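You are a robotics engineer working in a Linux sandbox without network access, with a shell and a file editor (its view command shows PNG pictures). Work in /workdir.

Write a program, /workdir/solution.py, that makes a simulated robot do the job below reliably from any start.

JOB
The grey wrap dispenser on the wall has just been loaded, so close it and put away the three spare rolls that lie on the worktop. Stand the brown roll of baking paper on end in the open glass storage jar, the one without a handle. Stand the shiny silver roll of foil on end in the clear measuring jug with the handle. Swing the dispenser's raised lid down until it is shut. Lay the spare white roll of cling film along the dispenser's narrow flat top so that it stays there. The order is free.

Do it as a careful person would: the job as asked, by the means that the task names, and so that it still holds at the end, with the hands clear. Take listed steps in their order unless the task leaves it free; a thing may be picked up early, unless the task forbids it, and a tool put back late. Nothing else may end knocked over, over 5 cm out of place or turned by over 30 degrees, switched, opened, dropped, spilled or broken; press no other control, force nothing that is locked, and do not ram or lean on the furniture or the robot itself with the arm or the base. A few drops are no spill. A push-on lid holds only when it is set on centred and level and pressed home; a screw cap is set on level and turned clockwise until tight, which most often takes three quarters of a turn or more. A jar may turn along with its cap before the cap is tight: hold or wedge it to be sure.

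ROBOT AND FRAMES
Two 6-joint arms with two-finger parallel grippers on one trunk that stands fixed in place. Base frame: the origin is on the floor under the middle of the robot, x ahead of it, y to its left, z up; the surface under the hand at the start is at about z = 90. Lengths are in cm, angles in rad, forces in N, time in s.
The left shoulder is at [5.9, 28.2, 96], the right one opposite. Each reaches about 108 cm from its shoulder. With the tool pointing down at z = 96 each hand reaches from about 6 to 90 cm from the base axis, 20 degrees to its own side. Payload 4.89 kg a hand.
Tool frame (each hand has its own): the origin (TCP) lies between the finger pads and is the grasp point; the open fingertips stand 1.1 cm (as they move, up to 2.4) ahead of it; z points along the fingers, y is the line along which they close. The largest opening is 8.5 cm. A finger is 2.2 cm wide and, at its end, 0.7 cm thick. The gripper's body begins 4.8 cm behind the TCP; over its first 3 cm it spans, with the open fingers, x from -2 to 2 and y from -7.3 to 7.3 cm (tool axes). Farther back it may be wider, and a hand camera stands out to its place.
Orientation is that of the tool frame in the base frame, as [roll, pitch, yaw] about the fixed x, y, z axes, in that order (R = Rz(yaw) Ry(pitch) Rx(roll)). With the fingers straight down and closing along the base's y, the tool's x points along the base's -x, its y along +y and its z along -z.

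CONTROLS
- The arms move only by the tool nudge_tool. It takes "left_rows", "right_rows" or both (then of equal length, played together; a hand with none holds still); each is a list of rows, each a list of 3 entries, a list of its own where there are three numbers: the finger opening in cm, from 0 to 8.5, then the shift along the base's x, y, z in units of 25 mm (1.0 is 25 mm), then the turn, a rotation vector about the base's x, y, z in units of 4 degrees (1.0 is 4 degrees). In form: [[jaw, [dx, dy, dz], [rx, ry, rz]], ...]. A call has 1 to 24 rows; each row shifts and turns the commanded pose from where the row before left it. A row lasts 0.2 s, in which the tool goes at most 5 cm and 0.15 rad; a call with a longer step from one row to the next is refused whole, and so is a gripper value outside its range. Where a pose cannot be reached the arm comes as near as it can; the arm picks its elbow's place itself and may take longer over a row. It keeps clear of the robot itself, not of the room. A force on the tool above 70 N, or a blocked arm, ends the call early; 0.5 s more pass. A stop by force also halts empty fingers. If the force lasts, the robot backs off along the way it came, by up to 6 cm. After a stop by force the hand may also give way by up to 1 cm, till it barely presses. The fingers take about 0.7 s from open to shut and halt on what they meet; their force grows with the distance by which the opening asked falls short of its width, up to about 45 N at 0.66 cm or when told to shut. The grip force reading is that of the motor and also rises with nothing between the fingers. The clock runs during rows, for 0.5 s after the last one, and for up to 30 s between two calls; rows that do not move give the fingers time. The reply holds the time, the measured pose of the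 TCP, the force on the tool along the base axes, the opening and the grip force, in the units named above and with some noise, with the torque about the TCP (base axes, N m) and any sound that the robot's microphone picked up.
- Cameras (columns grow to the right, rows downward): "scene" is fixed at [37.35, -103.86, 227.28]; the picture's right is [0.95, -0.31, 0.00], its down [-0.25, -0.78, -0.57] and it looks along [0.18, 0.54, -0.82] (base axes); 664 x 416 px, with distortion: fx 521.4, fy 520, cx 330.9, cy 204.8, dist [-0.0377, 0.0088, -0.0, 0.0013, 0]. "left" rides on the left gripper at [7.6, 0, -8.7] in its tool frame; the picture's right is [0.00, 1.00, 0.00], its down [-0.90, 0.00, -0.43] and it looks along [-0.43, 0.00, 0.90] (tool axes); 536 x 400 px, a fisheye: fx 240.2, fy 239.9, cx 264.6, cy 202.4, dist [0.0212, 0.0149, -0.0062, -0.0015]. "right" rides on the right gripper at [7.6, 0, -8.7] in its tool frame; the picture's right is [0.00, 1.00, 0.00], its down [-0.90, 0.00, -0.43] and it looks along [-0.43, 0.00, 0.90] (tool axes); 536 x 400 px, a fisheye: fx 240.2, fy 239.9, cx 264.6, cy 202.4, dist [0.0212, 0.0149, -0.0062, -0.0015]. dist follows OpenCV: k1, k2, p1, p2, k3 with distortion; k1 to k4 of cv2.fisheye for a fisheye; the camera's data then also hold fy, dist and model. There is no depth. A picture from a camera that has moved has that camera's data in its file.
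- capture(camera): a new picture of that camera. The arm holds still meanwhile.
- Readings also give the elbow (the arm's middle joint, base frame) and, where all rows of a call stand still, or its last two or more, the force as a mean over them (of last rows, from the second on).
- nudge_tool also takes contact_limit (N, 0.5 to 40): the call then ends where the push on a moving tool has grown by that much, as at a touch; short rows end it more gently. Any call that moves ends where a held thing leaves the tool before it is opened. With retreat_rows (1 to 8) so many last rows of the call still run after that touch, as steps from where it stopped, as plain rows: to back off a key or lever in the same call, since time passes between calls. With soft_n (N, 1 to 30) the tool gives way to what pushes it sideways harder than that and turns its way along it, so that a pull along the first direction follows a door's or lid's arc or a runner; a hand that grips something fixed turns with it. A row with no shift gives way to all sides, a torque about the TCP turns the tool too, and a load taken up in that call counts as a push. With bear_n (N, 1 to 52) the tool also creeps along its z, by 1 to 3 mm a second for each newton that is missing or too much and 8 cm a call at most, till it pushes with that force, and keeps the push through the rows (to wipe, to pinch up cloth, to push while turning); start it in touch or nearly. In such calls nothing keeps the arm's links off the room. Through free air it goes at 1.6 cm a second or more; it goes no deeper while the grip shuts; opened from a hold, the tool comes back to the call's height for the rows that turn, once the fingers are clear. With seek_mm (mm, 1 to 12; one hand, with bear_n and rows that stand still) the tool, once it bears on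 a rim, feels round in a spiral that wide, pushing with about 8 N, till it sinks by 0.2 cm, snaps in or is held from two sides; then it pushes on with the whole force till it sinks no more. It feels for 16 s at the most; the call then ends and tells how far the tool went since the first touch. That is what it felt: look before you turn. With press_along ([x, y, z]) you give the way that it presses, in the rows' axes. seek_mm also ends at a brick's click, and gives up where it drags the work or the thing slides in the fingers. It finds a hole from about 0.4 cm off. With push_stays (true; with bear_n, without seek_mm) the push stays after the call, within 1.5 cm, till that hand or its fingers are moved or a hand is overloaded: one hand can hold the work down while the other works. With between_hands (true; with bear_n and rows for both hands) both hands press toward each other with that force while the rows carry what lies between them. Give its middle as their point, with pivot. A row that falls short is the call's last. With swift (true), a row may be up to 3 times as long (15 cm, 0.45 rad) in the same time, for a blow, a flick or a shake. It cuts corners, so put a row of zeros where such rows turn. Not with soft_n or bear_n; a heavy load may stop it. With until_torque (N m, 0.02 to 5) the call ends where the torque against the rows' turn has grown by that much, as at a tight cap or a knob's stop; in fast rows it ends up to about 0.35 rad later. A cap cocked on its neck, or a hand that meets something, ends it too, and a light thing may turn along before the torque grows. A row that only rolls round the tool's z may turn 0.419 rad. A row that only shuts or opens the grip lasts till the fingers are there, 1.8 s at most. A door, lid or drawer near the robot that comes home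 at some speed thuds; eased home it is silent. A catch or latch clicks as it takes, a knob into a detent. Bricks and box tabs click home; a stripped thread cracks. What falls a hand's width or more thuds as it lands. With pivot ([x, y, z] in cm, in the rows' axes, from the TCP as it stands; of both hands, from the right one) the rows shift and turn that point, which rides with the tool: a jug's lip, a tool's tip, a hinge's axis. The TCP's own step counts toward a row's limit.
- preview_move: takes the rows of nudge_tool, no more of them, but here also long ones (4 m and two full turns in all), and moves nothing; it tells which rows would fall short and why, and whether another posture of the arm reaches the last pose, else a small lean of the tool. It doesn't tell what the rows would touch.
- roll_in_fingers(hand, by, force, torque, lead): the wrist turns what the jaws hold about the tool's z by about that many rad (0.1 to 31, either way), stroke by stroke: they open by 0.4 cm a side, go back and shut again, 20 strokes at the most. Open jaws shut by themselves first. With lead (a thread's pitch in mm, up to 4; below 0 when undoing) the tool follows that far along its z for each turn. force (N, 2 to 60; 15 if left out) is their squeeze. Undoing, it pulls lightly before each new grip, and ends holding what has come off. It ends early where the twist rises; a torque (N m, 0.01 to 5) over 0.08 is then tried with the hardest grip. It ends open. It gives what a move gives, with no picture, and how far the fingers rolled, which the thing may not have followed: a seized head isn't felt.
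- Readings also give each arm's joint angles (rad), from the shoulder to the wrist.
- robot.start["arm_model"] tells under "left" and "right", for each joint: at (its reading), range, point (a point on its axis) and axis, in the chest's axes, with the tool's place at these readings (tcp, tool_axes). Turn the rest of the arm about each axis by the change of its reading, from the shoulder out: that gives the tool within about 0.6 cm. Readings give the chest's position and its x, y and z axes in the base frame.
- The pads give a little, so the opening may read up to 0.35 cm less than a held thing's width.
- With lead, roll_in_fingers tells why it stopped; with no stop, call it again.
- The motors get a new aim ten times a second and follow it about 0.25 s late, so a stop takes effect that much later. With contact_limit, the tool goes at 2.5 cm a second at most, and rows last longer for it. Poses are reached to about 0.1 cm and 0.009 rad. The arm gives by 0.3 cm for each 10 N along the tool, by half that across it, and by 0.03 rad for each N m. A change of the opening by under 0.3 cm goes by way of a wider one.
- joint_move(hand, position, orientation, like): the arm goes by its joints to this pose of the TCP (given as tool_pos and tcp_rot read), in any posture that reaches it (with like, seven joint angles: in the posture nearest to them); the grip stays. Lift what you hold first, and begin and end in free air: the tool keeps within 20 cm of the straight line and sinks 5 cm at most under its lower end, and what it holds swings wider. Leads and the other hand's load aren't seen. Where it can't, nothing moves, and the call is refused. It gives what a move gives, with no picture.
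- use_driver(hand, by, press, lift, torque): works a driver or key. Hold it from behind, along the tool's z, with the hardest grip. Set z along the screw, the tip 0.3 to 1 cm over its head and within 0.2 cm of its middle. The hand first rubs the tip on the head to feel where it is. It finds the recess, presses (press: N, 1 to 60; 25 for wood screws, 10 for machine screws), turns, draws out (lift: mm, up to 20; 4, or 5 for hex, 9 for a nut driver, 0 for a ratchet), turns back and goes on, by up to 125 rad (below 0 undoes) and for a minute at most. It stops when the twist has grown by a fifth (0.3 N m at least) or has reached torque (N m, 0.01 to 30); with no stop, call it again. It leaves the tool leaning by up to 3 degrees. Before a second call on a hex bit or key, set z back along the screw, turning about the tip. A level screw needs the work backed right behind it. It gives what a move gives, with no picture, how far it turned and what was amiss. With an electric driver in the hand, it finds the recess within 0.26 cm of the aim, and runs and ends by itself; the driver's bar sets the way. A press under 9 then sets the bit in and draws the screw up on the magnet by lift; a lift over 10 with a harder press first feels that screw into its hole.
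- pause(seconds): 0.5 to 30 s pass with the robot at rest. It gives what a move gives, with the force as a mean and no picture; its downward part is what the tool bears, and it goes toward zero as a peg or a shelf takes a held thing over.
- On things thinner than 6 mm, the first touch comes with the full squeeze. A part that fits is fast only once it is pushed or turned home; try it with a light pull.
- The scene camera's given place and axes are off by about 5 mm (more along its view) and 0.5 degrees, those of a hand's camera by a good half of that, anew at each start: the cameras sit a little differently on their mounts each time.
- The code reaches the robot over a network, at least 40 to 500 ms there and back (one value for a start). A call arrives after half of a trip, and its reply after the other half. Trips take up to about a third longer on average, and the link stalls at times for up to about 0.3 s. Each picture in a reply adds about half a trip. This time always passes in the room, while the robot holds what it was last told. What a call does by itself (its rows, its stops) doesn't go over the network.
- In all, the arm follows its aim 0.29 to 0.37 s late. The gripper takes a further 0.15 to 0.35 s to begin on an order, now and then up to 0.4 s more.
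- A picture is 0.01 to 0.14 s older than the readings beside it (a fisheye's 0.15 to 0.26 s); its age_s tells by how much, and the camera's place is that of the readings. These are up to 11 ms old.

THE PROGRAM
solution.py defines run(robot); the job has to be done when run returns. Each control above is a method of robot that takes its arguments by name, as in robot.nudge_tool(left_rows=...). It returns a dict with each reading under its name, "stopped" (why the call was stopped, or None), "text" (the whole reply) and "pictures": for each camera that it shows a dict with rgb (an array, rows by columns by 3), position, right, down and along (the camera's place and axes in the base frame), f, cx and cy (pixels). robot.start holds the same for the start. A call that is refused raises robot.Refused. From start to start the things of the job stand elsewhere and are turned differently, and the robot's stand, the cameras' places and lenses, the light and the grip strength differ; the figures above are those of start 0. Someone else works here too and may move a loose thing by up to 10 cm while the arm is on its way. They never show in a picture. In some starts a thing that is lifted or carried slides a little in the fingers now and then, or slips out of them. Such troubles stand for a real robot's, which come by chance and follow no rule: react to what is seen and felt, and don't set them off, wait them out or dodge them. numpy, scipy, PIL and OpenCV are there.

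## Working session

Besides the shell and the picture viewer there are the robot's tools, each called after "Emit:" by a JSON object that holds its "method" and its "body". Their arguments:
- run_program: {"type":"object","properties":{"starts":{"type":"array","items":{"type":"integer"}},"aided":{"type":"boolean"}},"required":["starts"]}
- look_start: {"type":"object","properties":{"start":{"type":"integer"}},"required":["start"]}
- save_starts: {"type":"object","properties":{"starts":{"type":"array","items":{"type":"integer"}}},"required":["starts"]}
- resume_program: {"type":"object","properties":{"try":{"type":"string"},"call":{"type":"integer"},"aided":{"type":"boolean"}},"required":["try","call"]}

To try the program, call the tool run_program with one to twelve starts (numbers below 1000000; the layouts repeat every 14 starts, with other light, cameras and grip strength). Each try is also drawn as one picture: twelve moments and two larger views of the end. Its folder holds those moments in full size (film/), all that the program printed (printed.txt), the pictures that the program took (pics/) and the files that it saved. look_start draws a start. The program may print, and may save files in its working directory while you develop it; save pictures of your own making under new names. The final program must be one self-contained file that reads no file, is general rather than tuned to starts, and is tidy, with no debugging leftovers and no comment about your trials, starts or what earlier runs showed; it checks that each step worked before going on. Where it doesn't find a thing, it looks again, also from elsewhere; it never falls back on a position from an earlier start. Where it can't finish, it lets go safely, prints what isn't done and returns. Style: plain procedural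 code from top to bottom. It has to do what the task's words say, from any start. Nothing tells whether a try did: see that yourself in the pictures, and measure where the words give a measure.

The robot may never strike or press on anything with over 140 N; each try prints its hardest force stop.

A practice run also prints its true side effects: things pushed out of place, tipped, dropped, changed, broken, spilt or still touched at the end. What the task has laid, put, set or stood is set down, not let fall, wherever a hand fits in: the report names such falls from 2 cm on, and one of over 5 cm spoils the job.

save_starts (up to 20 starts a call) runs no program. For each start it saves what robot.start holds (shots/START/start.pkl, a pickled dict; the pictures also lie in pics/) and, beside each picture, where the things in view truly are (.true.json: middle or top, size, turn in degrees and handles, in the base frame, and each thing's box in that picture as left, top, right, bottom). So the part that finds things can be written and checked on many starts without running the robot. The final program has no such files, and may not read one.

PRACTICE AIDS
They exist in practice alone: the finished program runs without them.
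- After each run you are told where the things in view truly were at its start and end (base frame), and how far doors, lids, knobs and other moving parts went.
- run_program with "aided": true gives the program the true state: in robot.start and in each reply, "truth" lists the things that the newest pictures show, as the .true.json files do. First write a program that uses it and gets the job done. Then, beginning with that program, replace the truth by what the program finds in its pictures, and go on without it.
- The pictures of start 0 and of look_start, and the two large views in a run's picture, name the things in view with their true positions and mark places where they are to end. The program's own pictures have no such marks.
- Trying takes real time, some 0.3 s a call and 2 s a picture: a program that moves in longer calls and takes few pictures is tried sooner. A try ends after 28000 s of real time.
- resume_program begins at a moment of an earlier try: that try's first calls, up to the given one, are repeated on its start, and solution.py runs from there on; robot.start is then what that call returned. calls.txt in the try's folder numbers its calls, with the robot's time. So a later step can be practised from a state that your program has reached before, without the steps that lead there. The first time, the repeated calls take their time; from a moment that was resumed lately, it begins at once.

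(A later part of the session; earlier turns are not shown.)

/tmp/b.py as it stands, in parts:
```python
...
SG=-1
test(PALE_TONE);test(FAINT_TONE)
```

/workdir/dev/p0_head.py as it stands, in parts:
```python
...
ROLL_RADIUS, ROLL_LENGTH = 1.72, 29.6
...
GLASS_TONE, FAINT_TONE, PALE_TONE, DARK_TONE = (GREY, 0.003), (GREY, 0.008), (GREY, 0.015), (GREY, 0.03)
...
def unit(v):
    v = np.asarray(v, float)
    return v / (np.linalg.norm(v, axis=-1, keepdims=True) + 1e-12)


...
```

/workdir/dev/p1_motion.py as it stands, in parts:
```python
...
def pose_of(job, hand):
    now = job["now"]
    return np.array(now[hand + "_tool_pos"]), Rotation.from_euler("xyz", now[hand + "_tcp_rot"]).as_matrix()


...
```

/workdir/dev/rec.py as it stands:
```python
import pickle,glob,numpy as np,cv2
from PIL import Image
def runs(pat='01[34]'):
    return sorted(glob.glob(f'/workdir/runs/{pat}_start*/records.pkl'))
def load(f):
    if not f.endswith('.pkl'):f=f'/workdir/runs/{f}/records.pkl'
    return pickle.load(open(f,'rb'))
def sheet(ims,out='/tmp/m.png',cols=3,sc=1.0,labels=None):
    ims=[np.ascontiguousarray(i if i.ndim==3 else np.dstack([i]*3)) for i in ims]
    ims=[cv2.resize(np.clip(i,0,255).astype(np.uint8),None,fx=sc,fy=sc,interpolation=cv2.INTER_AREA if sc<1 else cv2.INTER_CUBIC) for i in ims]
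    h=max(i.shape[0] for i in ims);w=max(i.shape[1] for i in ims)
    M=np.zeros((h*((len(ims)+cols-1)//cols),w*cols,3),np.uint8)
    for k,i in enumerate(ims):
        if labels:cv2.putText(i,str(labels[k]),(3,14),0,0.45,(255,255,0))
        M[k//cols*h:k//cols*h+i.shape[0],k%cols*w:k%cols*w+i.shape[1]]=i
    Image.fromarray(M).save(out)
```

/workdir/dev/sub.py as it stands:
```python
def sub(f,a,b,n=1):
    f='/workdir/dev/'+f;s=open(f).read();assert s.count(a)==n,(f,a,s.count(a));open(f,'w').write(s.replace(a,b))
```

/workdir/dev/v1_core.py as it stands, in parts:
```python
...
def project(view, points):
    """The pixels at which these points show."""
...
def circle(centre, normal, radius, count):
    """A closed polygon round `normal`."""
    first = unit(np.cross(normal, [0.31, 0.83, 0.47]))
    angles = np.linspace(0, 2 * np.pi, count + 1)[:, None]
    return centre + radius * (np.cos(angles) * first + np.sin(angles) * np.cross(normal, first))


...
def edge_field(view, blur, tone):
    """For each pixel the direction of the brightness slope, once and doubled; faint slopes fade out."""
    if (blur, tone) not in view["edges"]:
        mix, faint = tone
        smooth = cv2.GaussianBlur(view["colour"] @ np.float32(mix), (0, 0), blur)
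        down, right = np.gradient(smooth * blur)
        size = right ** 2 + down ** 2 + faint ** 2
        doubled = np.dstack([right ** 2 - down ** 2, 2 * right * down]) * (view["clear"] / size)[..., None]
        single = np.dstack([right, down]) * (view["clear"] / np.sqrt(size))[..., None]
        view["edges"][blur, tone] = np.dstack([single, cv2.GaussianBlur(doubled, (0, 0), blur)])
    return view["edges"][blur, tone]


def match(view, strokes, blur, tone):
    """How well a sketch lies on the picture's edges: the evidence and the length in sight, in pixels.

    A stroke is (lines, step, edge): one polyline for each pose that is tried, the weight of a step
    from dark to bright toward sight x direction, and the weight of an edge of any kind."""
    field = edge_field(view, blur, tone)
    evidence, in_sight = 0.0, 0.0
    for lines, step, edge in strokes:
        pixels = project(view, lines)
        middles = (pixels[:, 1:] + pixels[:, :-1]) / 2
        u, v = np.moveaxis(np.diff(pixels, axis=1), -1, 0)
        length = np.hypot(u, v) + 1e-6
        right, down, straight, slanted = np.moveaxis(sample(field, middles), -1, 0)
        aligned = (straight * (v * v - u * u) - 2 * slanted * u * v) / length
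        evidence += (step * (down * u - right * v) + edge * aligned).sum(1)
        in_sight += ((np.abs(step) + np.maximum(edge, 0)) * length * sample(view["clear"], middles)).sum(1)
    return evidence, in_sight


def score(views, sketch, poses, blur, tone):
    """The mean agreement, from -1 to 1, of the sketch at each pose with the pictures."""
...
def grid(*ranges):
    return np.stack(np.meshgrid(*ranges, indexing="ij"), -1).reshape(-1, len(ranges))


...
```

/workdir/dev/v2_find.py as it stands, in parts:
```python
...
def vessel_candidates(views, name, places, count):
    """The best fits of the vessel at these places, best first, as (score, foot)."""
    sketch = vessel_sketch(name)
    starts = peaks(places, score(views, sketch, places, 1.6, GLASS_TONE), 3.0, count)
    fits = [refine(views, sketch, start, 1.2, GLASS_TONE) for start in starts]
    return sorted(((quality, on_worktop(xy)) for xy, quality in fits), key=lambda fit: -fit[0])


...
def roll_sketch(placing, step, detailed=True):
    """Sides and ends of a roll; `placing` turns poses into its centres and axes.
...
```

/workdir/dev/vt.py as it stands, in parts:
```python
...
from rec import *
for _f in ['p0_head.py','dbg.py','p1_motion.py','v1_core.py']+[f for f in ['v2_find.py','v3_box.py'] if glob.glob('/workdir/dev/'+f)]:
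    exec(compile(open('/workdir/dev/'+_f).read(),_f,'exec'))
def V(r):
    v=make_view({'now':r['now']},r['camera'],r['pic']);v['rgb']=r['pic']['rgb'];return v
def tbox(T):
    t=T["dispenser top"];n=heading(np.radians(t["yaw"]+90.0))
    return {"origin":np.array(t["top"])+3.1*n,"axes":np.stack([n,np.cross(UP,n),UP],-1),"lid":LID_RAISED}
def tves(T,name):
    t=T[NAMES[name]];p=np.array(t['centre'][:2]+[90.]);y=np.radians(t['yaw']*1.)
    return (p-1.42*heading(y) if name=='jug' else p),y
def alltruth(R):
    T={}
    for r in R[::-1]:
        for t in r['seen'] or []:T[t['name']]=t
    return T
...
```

View /tmp/m.png

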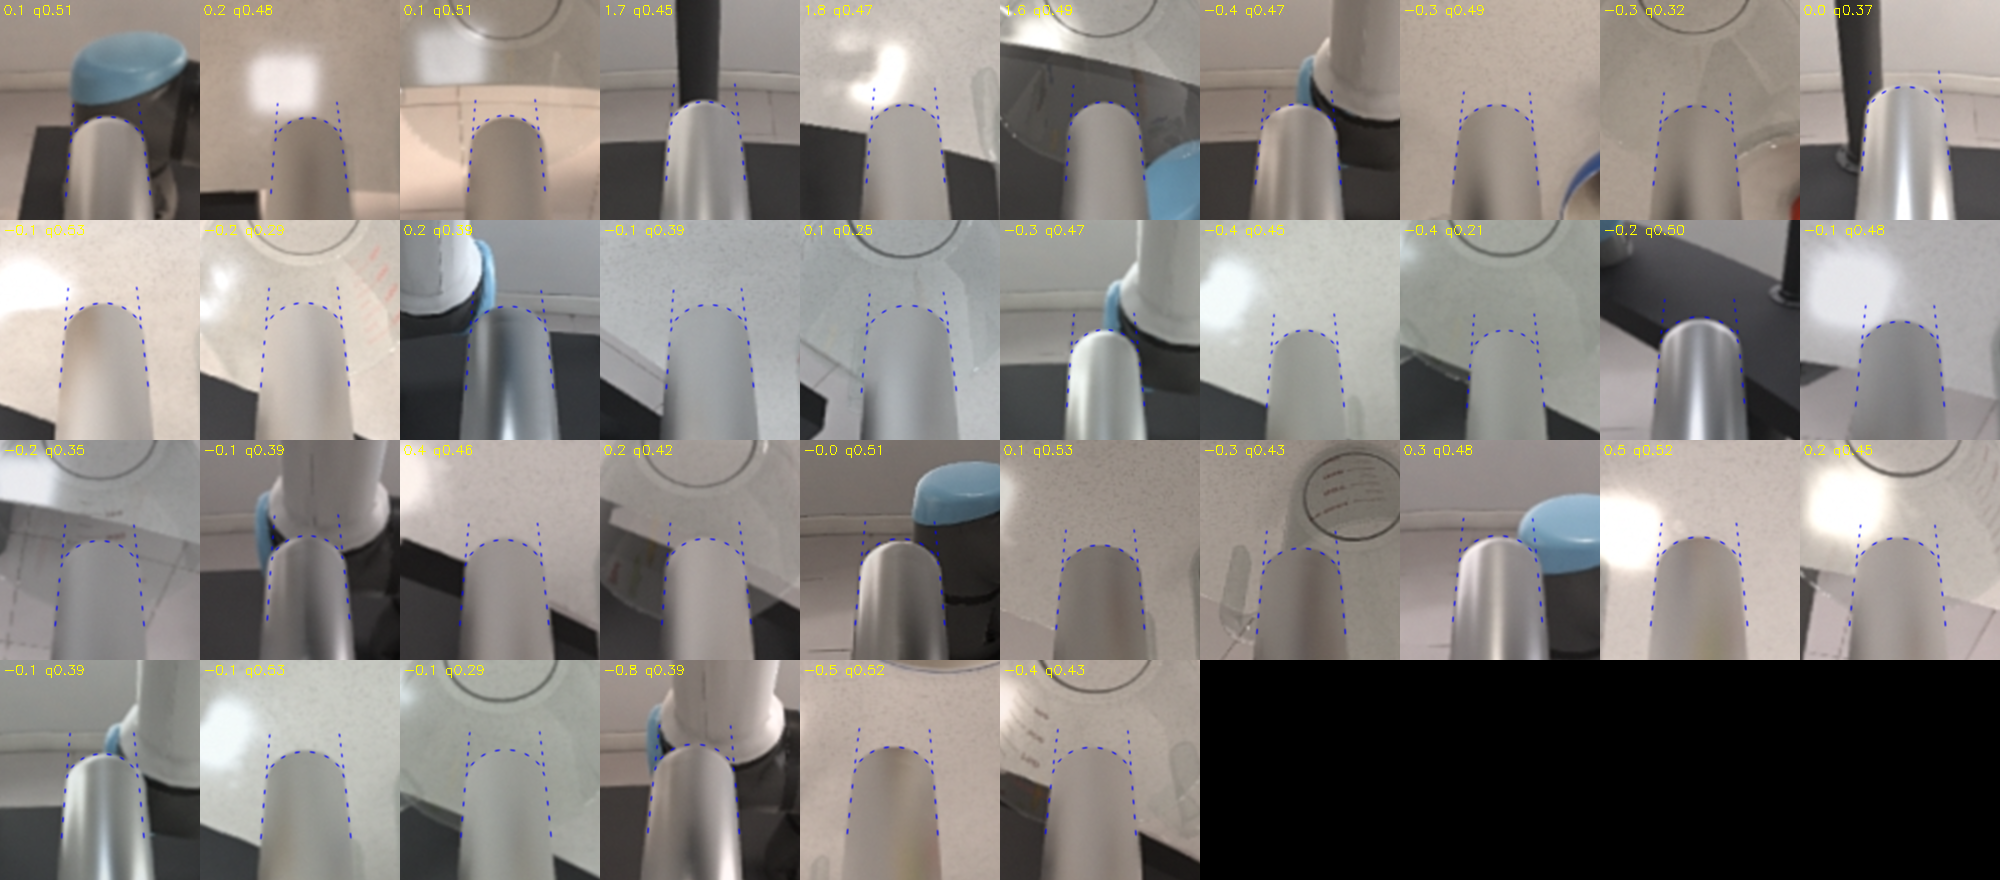

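```bash
cd /workdir/dev && sed -i 's/^SG=-1/SG=1/; s/^test(PALE_TONE);//' /tmp/b.py && python3 /tmp/b.py
cat > /tmp/c.py <<'E'
exec(open('/workdir/dev/vt.py').read())
np.set_printoptions(precision=2,suppress=True,linewidth=220)
def hide(v,balls):
    for b in balls:
        sight=unit(b[:3]-v['position'])
        if sight@v['axes'][:,2]>0.2:cv2.fillPoly(v['clear'],[np.int32(np.round(project(v,circle(b[:3],sight,b[3],12))))],0)
for f in runs():
    R=load(f);T=alltruth(R);s=f.split('/')[-2][4:]
    I=[i for i,r in enumerate(R) if (r['by'].startswith('stand') or r['by'].startswith('pick') and i>16) and r['camera']!='scene']
    name=None;out={}
    for i in I:
        r=R[i];h=r['camera'];v=V(r)
        if r['by'].startswith('pick') and not r['held']:name='jug' if name is None else 'jar';out[name]=''
        foot=tves(r['truth'],name)[0]
        if h in r['held']:
            g=r['held'][h];p,A=pose_of(r,h);hide(v,np.c_[p+(g['centre']+np.linspace(-14,14,30)[:,None]*g['axis'])@A.T,np.full(30,2.1)])
        c=vessel_candidates([v],name,foot[:2]+grid(np.arange(-12,12.1,.8),np.arange(-12,12.1,.8)),4)
        good=[(q,np.linalg.norm(p-foot)) for q,p in c if np.linalg.norm(p-foot)<1.5];bad=max([q for q,p in c if np.linalg.norm(p-foot)>2.5]+[0])
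        out[name]+=f" | {good[0][0]:.2f}/{bad:.2f} {good[0][1]:.1f}" if good else f" | ----/{bad:.2f}    "
    for n in out:print(s.ljust(8),n,out[n])
E
python3 /tmp/c.py | sort -k2,2 -s
```

```text
   paper mean [-0.2  -0.41  0.16] sd [2.35 0.71 0.04] max [5.06 2.35 0.35] 0.10918009532293983
   foil mean [ 0.06 -0.3   0.43] sd [0.56 0.71 0.08] max [1.82 1.46 0.53] 0.20683834274030327
start1   jar  | 0.40/0.27 0.5 | 0.36/0.33 0.3 | 0.34/0.27 0.6 | 0.30/0.27 0.1 | 0.45/0.30 0.7 | 0.39/0.43 1.0 | 0.32/0.27 0.5
start2   jar  | 0.51/0.32 0.9 | 0.49/0.30 0.9 | 0.52/0.19 0.2 | 0.43/0.28 0.4 | 0.47/0.31 0.4 | 0.50/0.39 0.1 | 0.34/0.23 0.2
start4   jar  | 0.53/0.25 0.5 | 0.46/0.26 0.3 | 0.42/0.23 0.6 | 0.28/0.27 0.2 | 0.45/0.36 0.2 | 0.46/0.39 0.6 | 0.31/0.32 0.3
start6   jar  | ----/0.43     | 0.45/0.34 0.2 | 0.45/0.23 0.2 | 0.43/0.34 0.1 | 0.48/0.37 0.3 | 0.49/0.38 0.4 | 0.39/0.29 0.3
start7   jar  | 0.37/0.27 1.1 | 0.37/0.38 0.2 | 0.52/0.40 0.4 | 0.34/0.23 0.2 | 0.45/0.33 0.1 | 0.49/0.35 0.4 | 0.36/0.28 0.3
start8   jar  | 0.49/0.20 0.4 | 0.48/0.23 0.3 | ----/0.26     | ----/0.13     | 0.43/0.37 1.3 | ----/1.26     | 0.32/0.40 0.9
start8   jar  | 0.49/0.23 0.4 | 0.47/0.26 0.3 | ----/0.26     | ----/0.11     | 0.45/0.45 1.3 | ----/0.79     | 0.35/0.40 1.1 | ----/0.42    
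start9   jar  | 0.49/0.34 0.2 | 0.53/0.28 0.7 | 0.57/0.41 0.9 | 0.45/0.42 0.7 | 0.49/0.48 0.4 | 0.47/0.45 0.6 | 0.39/0.27 0.5 | 0.42/0.24 0.7
start1   jug  | 0.46/0.20 0.4 | 0.54/0.19 0.5 | 0.61/0.19 0.4 | 0.47/0.24 0.5 | 0.42/0.37 0.4 | 0.54/0.30 0.6 | 0.43/0.23 0.3
start2   jug  | 0.48/0.19 0.4 | 0.55/0.28 0.4 | 0.56/0.31 0.3 | 0.36/0.31 0.2 | 0.33/0.28 0.3 | ----/0.41     | 0.43/0.36 0.3
start4   jug  | 0.66/0.20 0.6 | 0.59/0.22 0.4 | 0.62/0.20 0.2 | 0.56/0.24 0.2 | 0.40/0.29 0.2 | 0.58/0.37 0.1 | 0.48/0.18 0.2
start6   jug  | 0.46/0.22 0.3 | 0.49/0.32 0.3 | 0.63/0.23 0.3 | 0.47/0.30 0.4 | 0.45/0.35 0.2 | 0.49/0.40 0.1 | 0.48/0.20 0.2
start7   jug  | 0.61/0.26 0.5 | 0.66/0.21 0.5 | 0.62/0.21 0.7 | 0.57/0.26 0.4 | 0.44/0.29 0.6 | 0.45/0.40 0.5 | 0.49/0.20 0.5
start8   jug  | 0.63/0.23 0.4 | 0.64/0.21 0.5 | 0.65/0.22 0.2 | 0.50/0.27 0.2 | 0.55/0.34 0.2 | 0.58/0.36 0.2 | 0.54/0.21 0.2
start8   jug  | 0.62/0.20 0.6 | 0.66/0.21 0.5 | 0.65/0.22 0.2 | 0.47/0.28 0.1 | 0.52/0.22 0.2 | 0.55/0.51 0.2 | 0.54/0.22 0.2 | 0.50/0.22 0.2
start9   jug  | 0.55/0.20 0.9 | 0.61/0.30 0.7 | 0.55/0.21 0.9 | 0.44/0.34 0.9 | 0.46/0.22 0.7 | 0.48/0.42 0.8 | 0.50/0.16 0.8 | 0.52/0.22 0.8
start10  jar  | 0.48/0.27 0.6 | 0.56/0.20 0.5 | 0.54/0.30 0.6 | 0.42/0.42 0.1 | 0.53/0.41 0.2 | 0.55/0.39 0.5 | 0.44/0.43 0.2 | 0.44/0.39 0.1
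start12  jar  | 0.61/0.30 0.5 | 0.50/0.21 0.3 | 0.53/0.30 0.4 | 0.39/0.21 0.6 | 0.54/0.34 0.3 | 0.53/0.37 0.4 | 0.41/0.26 0.4 | 0.41/0.29 0.3
start13  jar  | 0.47/0.18 0.4 | 0.57/0.23 0.3 | 0.51/0.35 0.5 | 0.38/0.38 0.4 | 0.49/0.32 0.6 | 0.49/0.42 0.5 | 0.33/0.31 0.6 | 0.40/0.31 0.4
start14  jar  | 0.54/0.27 0.6 | 0.44/0.22 0.5 | 0.52/0.20 0.4 | 0.38/0.39 0.1 | 0.40/0.39 0.5 | 0.47/0.39 0.5 | 0.32/0.31 0.5 | 0.31/0.26 0.1
start10  jug  | 0.66/0.20 0.5 | 0.61/0.19 0.4 | 0.69/0.20 0.3 | 0.45/0.32 0.3 | 0.50/0.32 0.1 | 0.61/0.47 0.3 | 0.55/0.18 0.2 | 0.54/0.28 0.2
start12  jug  | 0.42/0.19 0.7 | 0.57/0.24 0.8 | 0.61/0.29 0.1 | 0.54/0.25 0.4 | 0.53/0.35 0.3 | 0.56/0.48 0.3 | 0.49/0.27 0.3 | 0.50/0.29 0.3
start13  jug  | 0.57/0.19 0.6 | 0.65/0.19 0.5 | 0.71/0.23 0.3
start14  jug  | 0.67/0.20 0.5 | 0.64/0.29 0.4 | 0.63/0.21 0.2 | 0.58/0.35 0.2 | 0.37/0.28 0.2 | 0.43/0.43 0.0 | 0.41/0.28 0.1 | 0.40/0.23 0.1
```

```bash
cd /workdir/dev && python3 - <<'E'
import sys;sys.path.insert(0,'.')
from sub import sub
sub('v1_core.py','''        doubled = np.dstack([right ** 2 - down ** 2, 2 * right * down]) * (view["clear"] / size)[..., None]
        single = np.dstack([right, down]) * (view["clear"] / np.sqrt(size))[..., None]
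        view["edges"][blur, tone] = np.dstack([single, cv2.GaussianBlur(doubled, (0, 0), blur)])
''','''        single = np.dstack([right, down]) / np.sqrt(size)[..., None]
        doubled = cv2.GaussianBlur(np.dstack([right ** 2 - down ** 2, 2 * right * down]) / size[..., None], (0, 0), blur)
        view["edges"][blur, tone] = np.dstack([single, doubled]) * view["clear"][..., None]
''')
sub('v1_core.py','''        length = np.hypot(u, v) + 1e-6
''','''        length = np.hypot(u, v) + 1e-6
        middles[length > 90] = -9
''')
E
sed -i 's/^SG=1/SG=-1/; s/if g\[.name.\]==.foil. or len(ims)<3/if g["name"]=="paper"/' /tmp/b.py; python3 /tmp/b.py
```

```text
   paper mean [ 0.85 -0.41  0.41] sd [1.84 0.71 0.14] max [4.97 2.35 0.51] 0.10918058160802577
   foil mean [ 0.06 -0.3   0.43] sd [0.56 0.71 0.08] max [1.82 1.46 0.53] 0.20683835695647765
```

View /tmp/m.png

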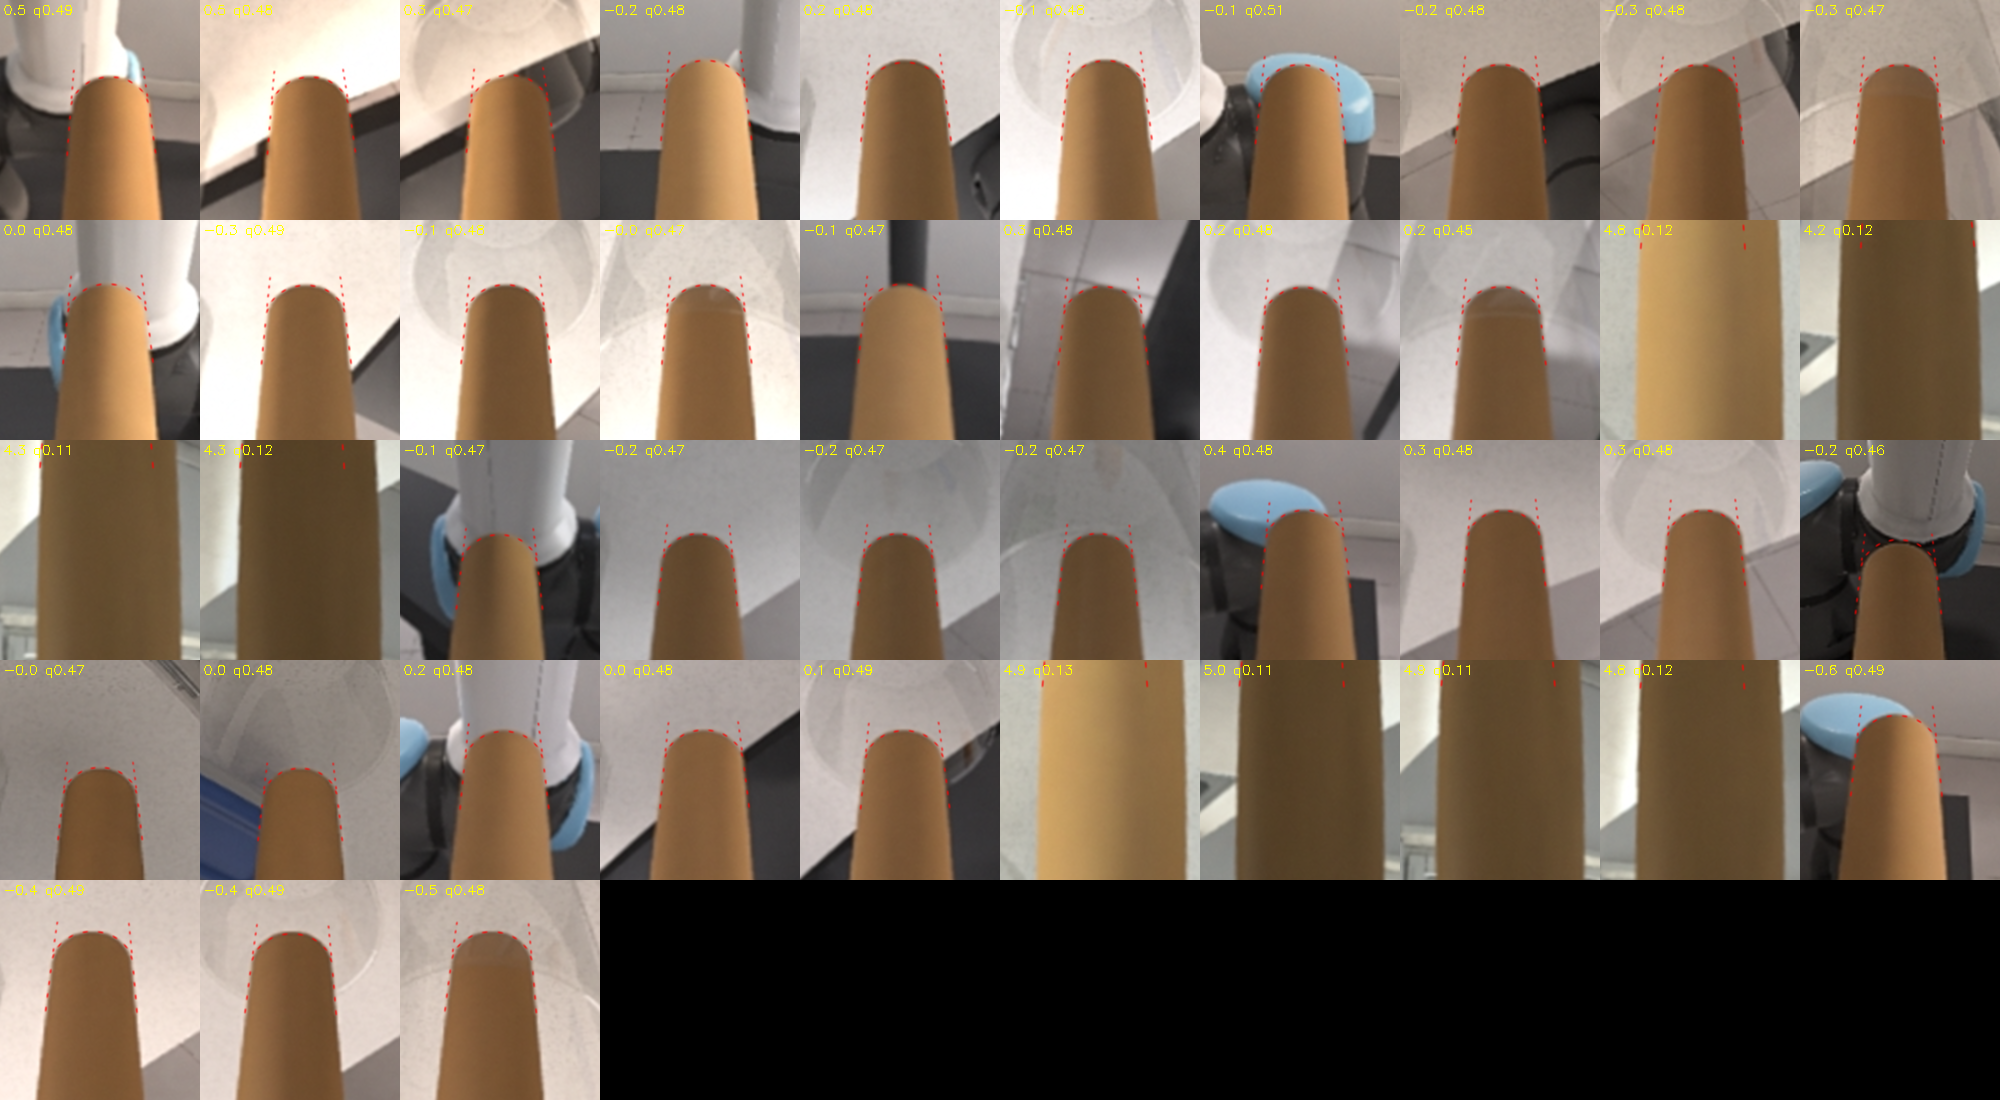

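```bash
cd /workdir/dev && grep -h -i -E "left the|TROUBLE" ../runs/014_start13/printed.txt ../runs/014_start13/calls.txt | head -5; grep -h -i -c "click" ../runs/01[34]*/calls.txt | tr '\n' ' '; cat > /tmp/c.py <<'E'
exec(open('/workdir/dev/vt.py').read())
np.set_printoptions(precision=2,suppress=True,linewidth=220)
ims=[]
for f in runs():
    R=load(f);T=alltruth(R);b=tbox(T);s=f.split('/')[-2][4:]
    def placing(p):
        return b['origin']+np.stack([-p[...,1],p[...,0],ROLL_RADIUS+p[...,2]],-1)@b['axes'].T,b['axes'][:,1]+p[...,3:]*b['axes'][:,0]
    G=grid(np.arange(-9,9.1,.5),np.arange(1.7,5.5,.9),[-.6,-.3,0,.3,.6],[-.05,0,.05])
    for i in (16,10):
        v=V(R[i])
        for st in (0.0,0.5):
            sc=score([v],roll_sketch(placing,st),G,1.2,PALE_TONE);s+=f' | {i} {st} {sc.max():.2f} {G[sc.argmax()][:3]}'
        if i==16:ims.append(cv2.getRectSubPix(cv2.resize(v['rgb'],None,fx=2,fy=2),(480,160),tuple(map(float,project(v,b['origin'])*2))))
    print(s)
sheet(ims,cols=4)
E
python3 /tmp/c.py
```

```text
TROUBLE the right arm was stopped on its way: stopped in row 6 (right hand): the held thing left the tool; the commanded pose is now the measured one
0 0 0 0 0 0 0 0 0 0 0 0 start1 | 16 0.0 0.52 [-1.   4.4  0.3] | 16 0.5 0.47 [0.  1.7 0.3] | 10 0.0 0.36 [2.  5.3 0. ] | 10 0.5 0.19 [4.5 5.3 0. ]
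start2 | 16 0.0 0.53 [0.5 1.7 0.6] | 16 0.5 0.52 [ 0.   1.7 -0.3] | 10 0.0 0.32 [4.5 1.7 0. ] | 10 0.5 0.19 [ 5.   5.3 -0.6]
start4 | 16 0.0 0.54 [-1.5  5.3  0. ] | 16 0.5 0.54 [-0.5  1.7  0. ] | 10 0.0 0.34 [ 4.   5.3 -0.6] | 10 0.5 0.20 [ 4.   5.3 -0.6]
start6 | 16 0.0 0.52 [1.  5.3 0. ] | 16 0.5 0.54 [0.  1.7 0. ] | 10 0.0 0.35 [ 5.   4.4 -0.6] | 10 0.5 0.19 [ 4.5  5.3 -0.3]
start7 | 16 0.0 0.51 [-2.5  2.6  0. ] | 16 0.5 0.50 [-2.5  1.7  0.6] | 10 0.0 0.36 [5.  5.3 0. ] | 10 0.5 0.19 [5.  4.4 0. ]
start8 | 16 0.0 0.53 [-0.5  4.4  0. ] | 16 0.5 0.57 [0.5 1.7 0. ] | 10 0.0 0.35 [ 3.   5.3 -0.3] | 10 0.5 0.19 [ 4.5  5.3 -0.3]
start10 | 16 0.0 0.53 [-1.   5.3  0.3] | 16 0.5 0.50 [0.  1.7 0. ] | 10 0.0 0.36 [ 3.5  4.4 -0.6] | 10 0.5 0.18 [ 3.5  4.4 -0.6]
start12 | 16 0.0 0.53 [ 0.   1.7 -0.6] | 16 0.5 0.49 [0.  1.7 0. ] | 10 0.0 0.36 [ 1.5  5.3 -0.3] | 10 0.5 0.20 [ 4.5  5.3 -0.3]
start13 | 16 0.0 0.53 [1.  5.3 0.6] | 16 0.5 0.47 [-0.5  1.7  0.6] | 10 0.0 0.40 [ 5.5  2.6 -0.3] | 10 0.5 0.19 [5.  4.4 0. ]
start14 | 16 0.0 0.53 [ 0.   2.6 -0.3] | 16 0.5 0.53 [0.  1.7 0.3] | 10 0.0 0.37 [4.5 5.3 0. ] | 10 0.5 0.20 [ 5.5  3.5 -0.3]
start8 | 16 0.0 0.53 [1.5 5.3 0. ] | 16 0.5 0.55 [0.5 1.7 0. ] | 10 0.0 0.35 [ 3.   4.4 -0.6] | 10 0.5 0.19 [ 4.5  4.4 -0.6]
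start9 | 16 0.0 0.52 [-0.5  1.7  0.6] | 16 0.5 0.55 [-0.5  2.6  0. ] | 10 0.0 0.36 [ 3.   5.3 -0.6] | 10 0.5 0.20 [ 4.   5.3 -0.6]
```

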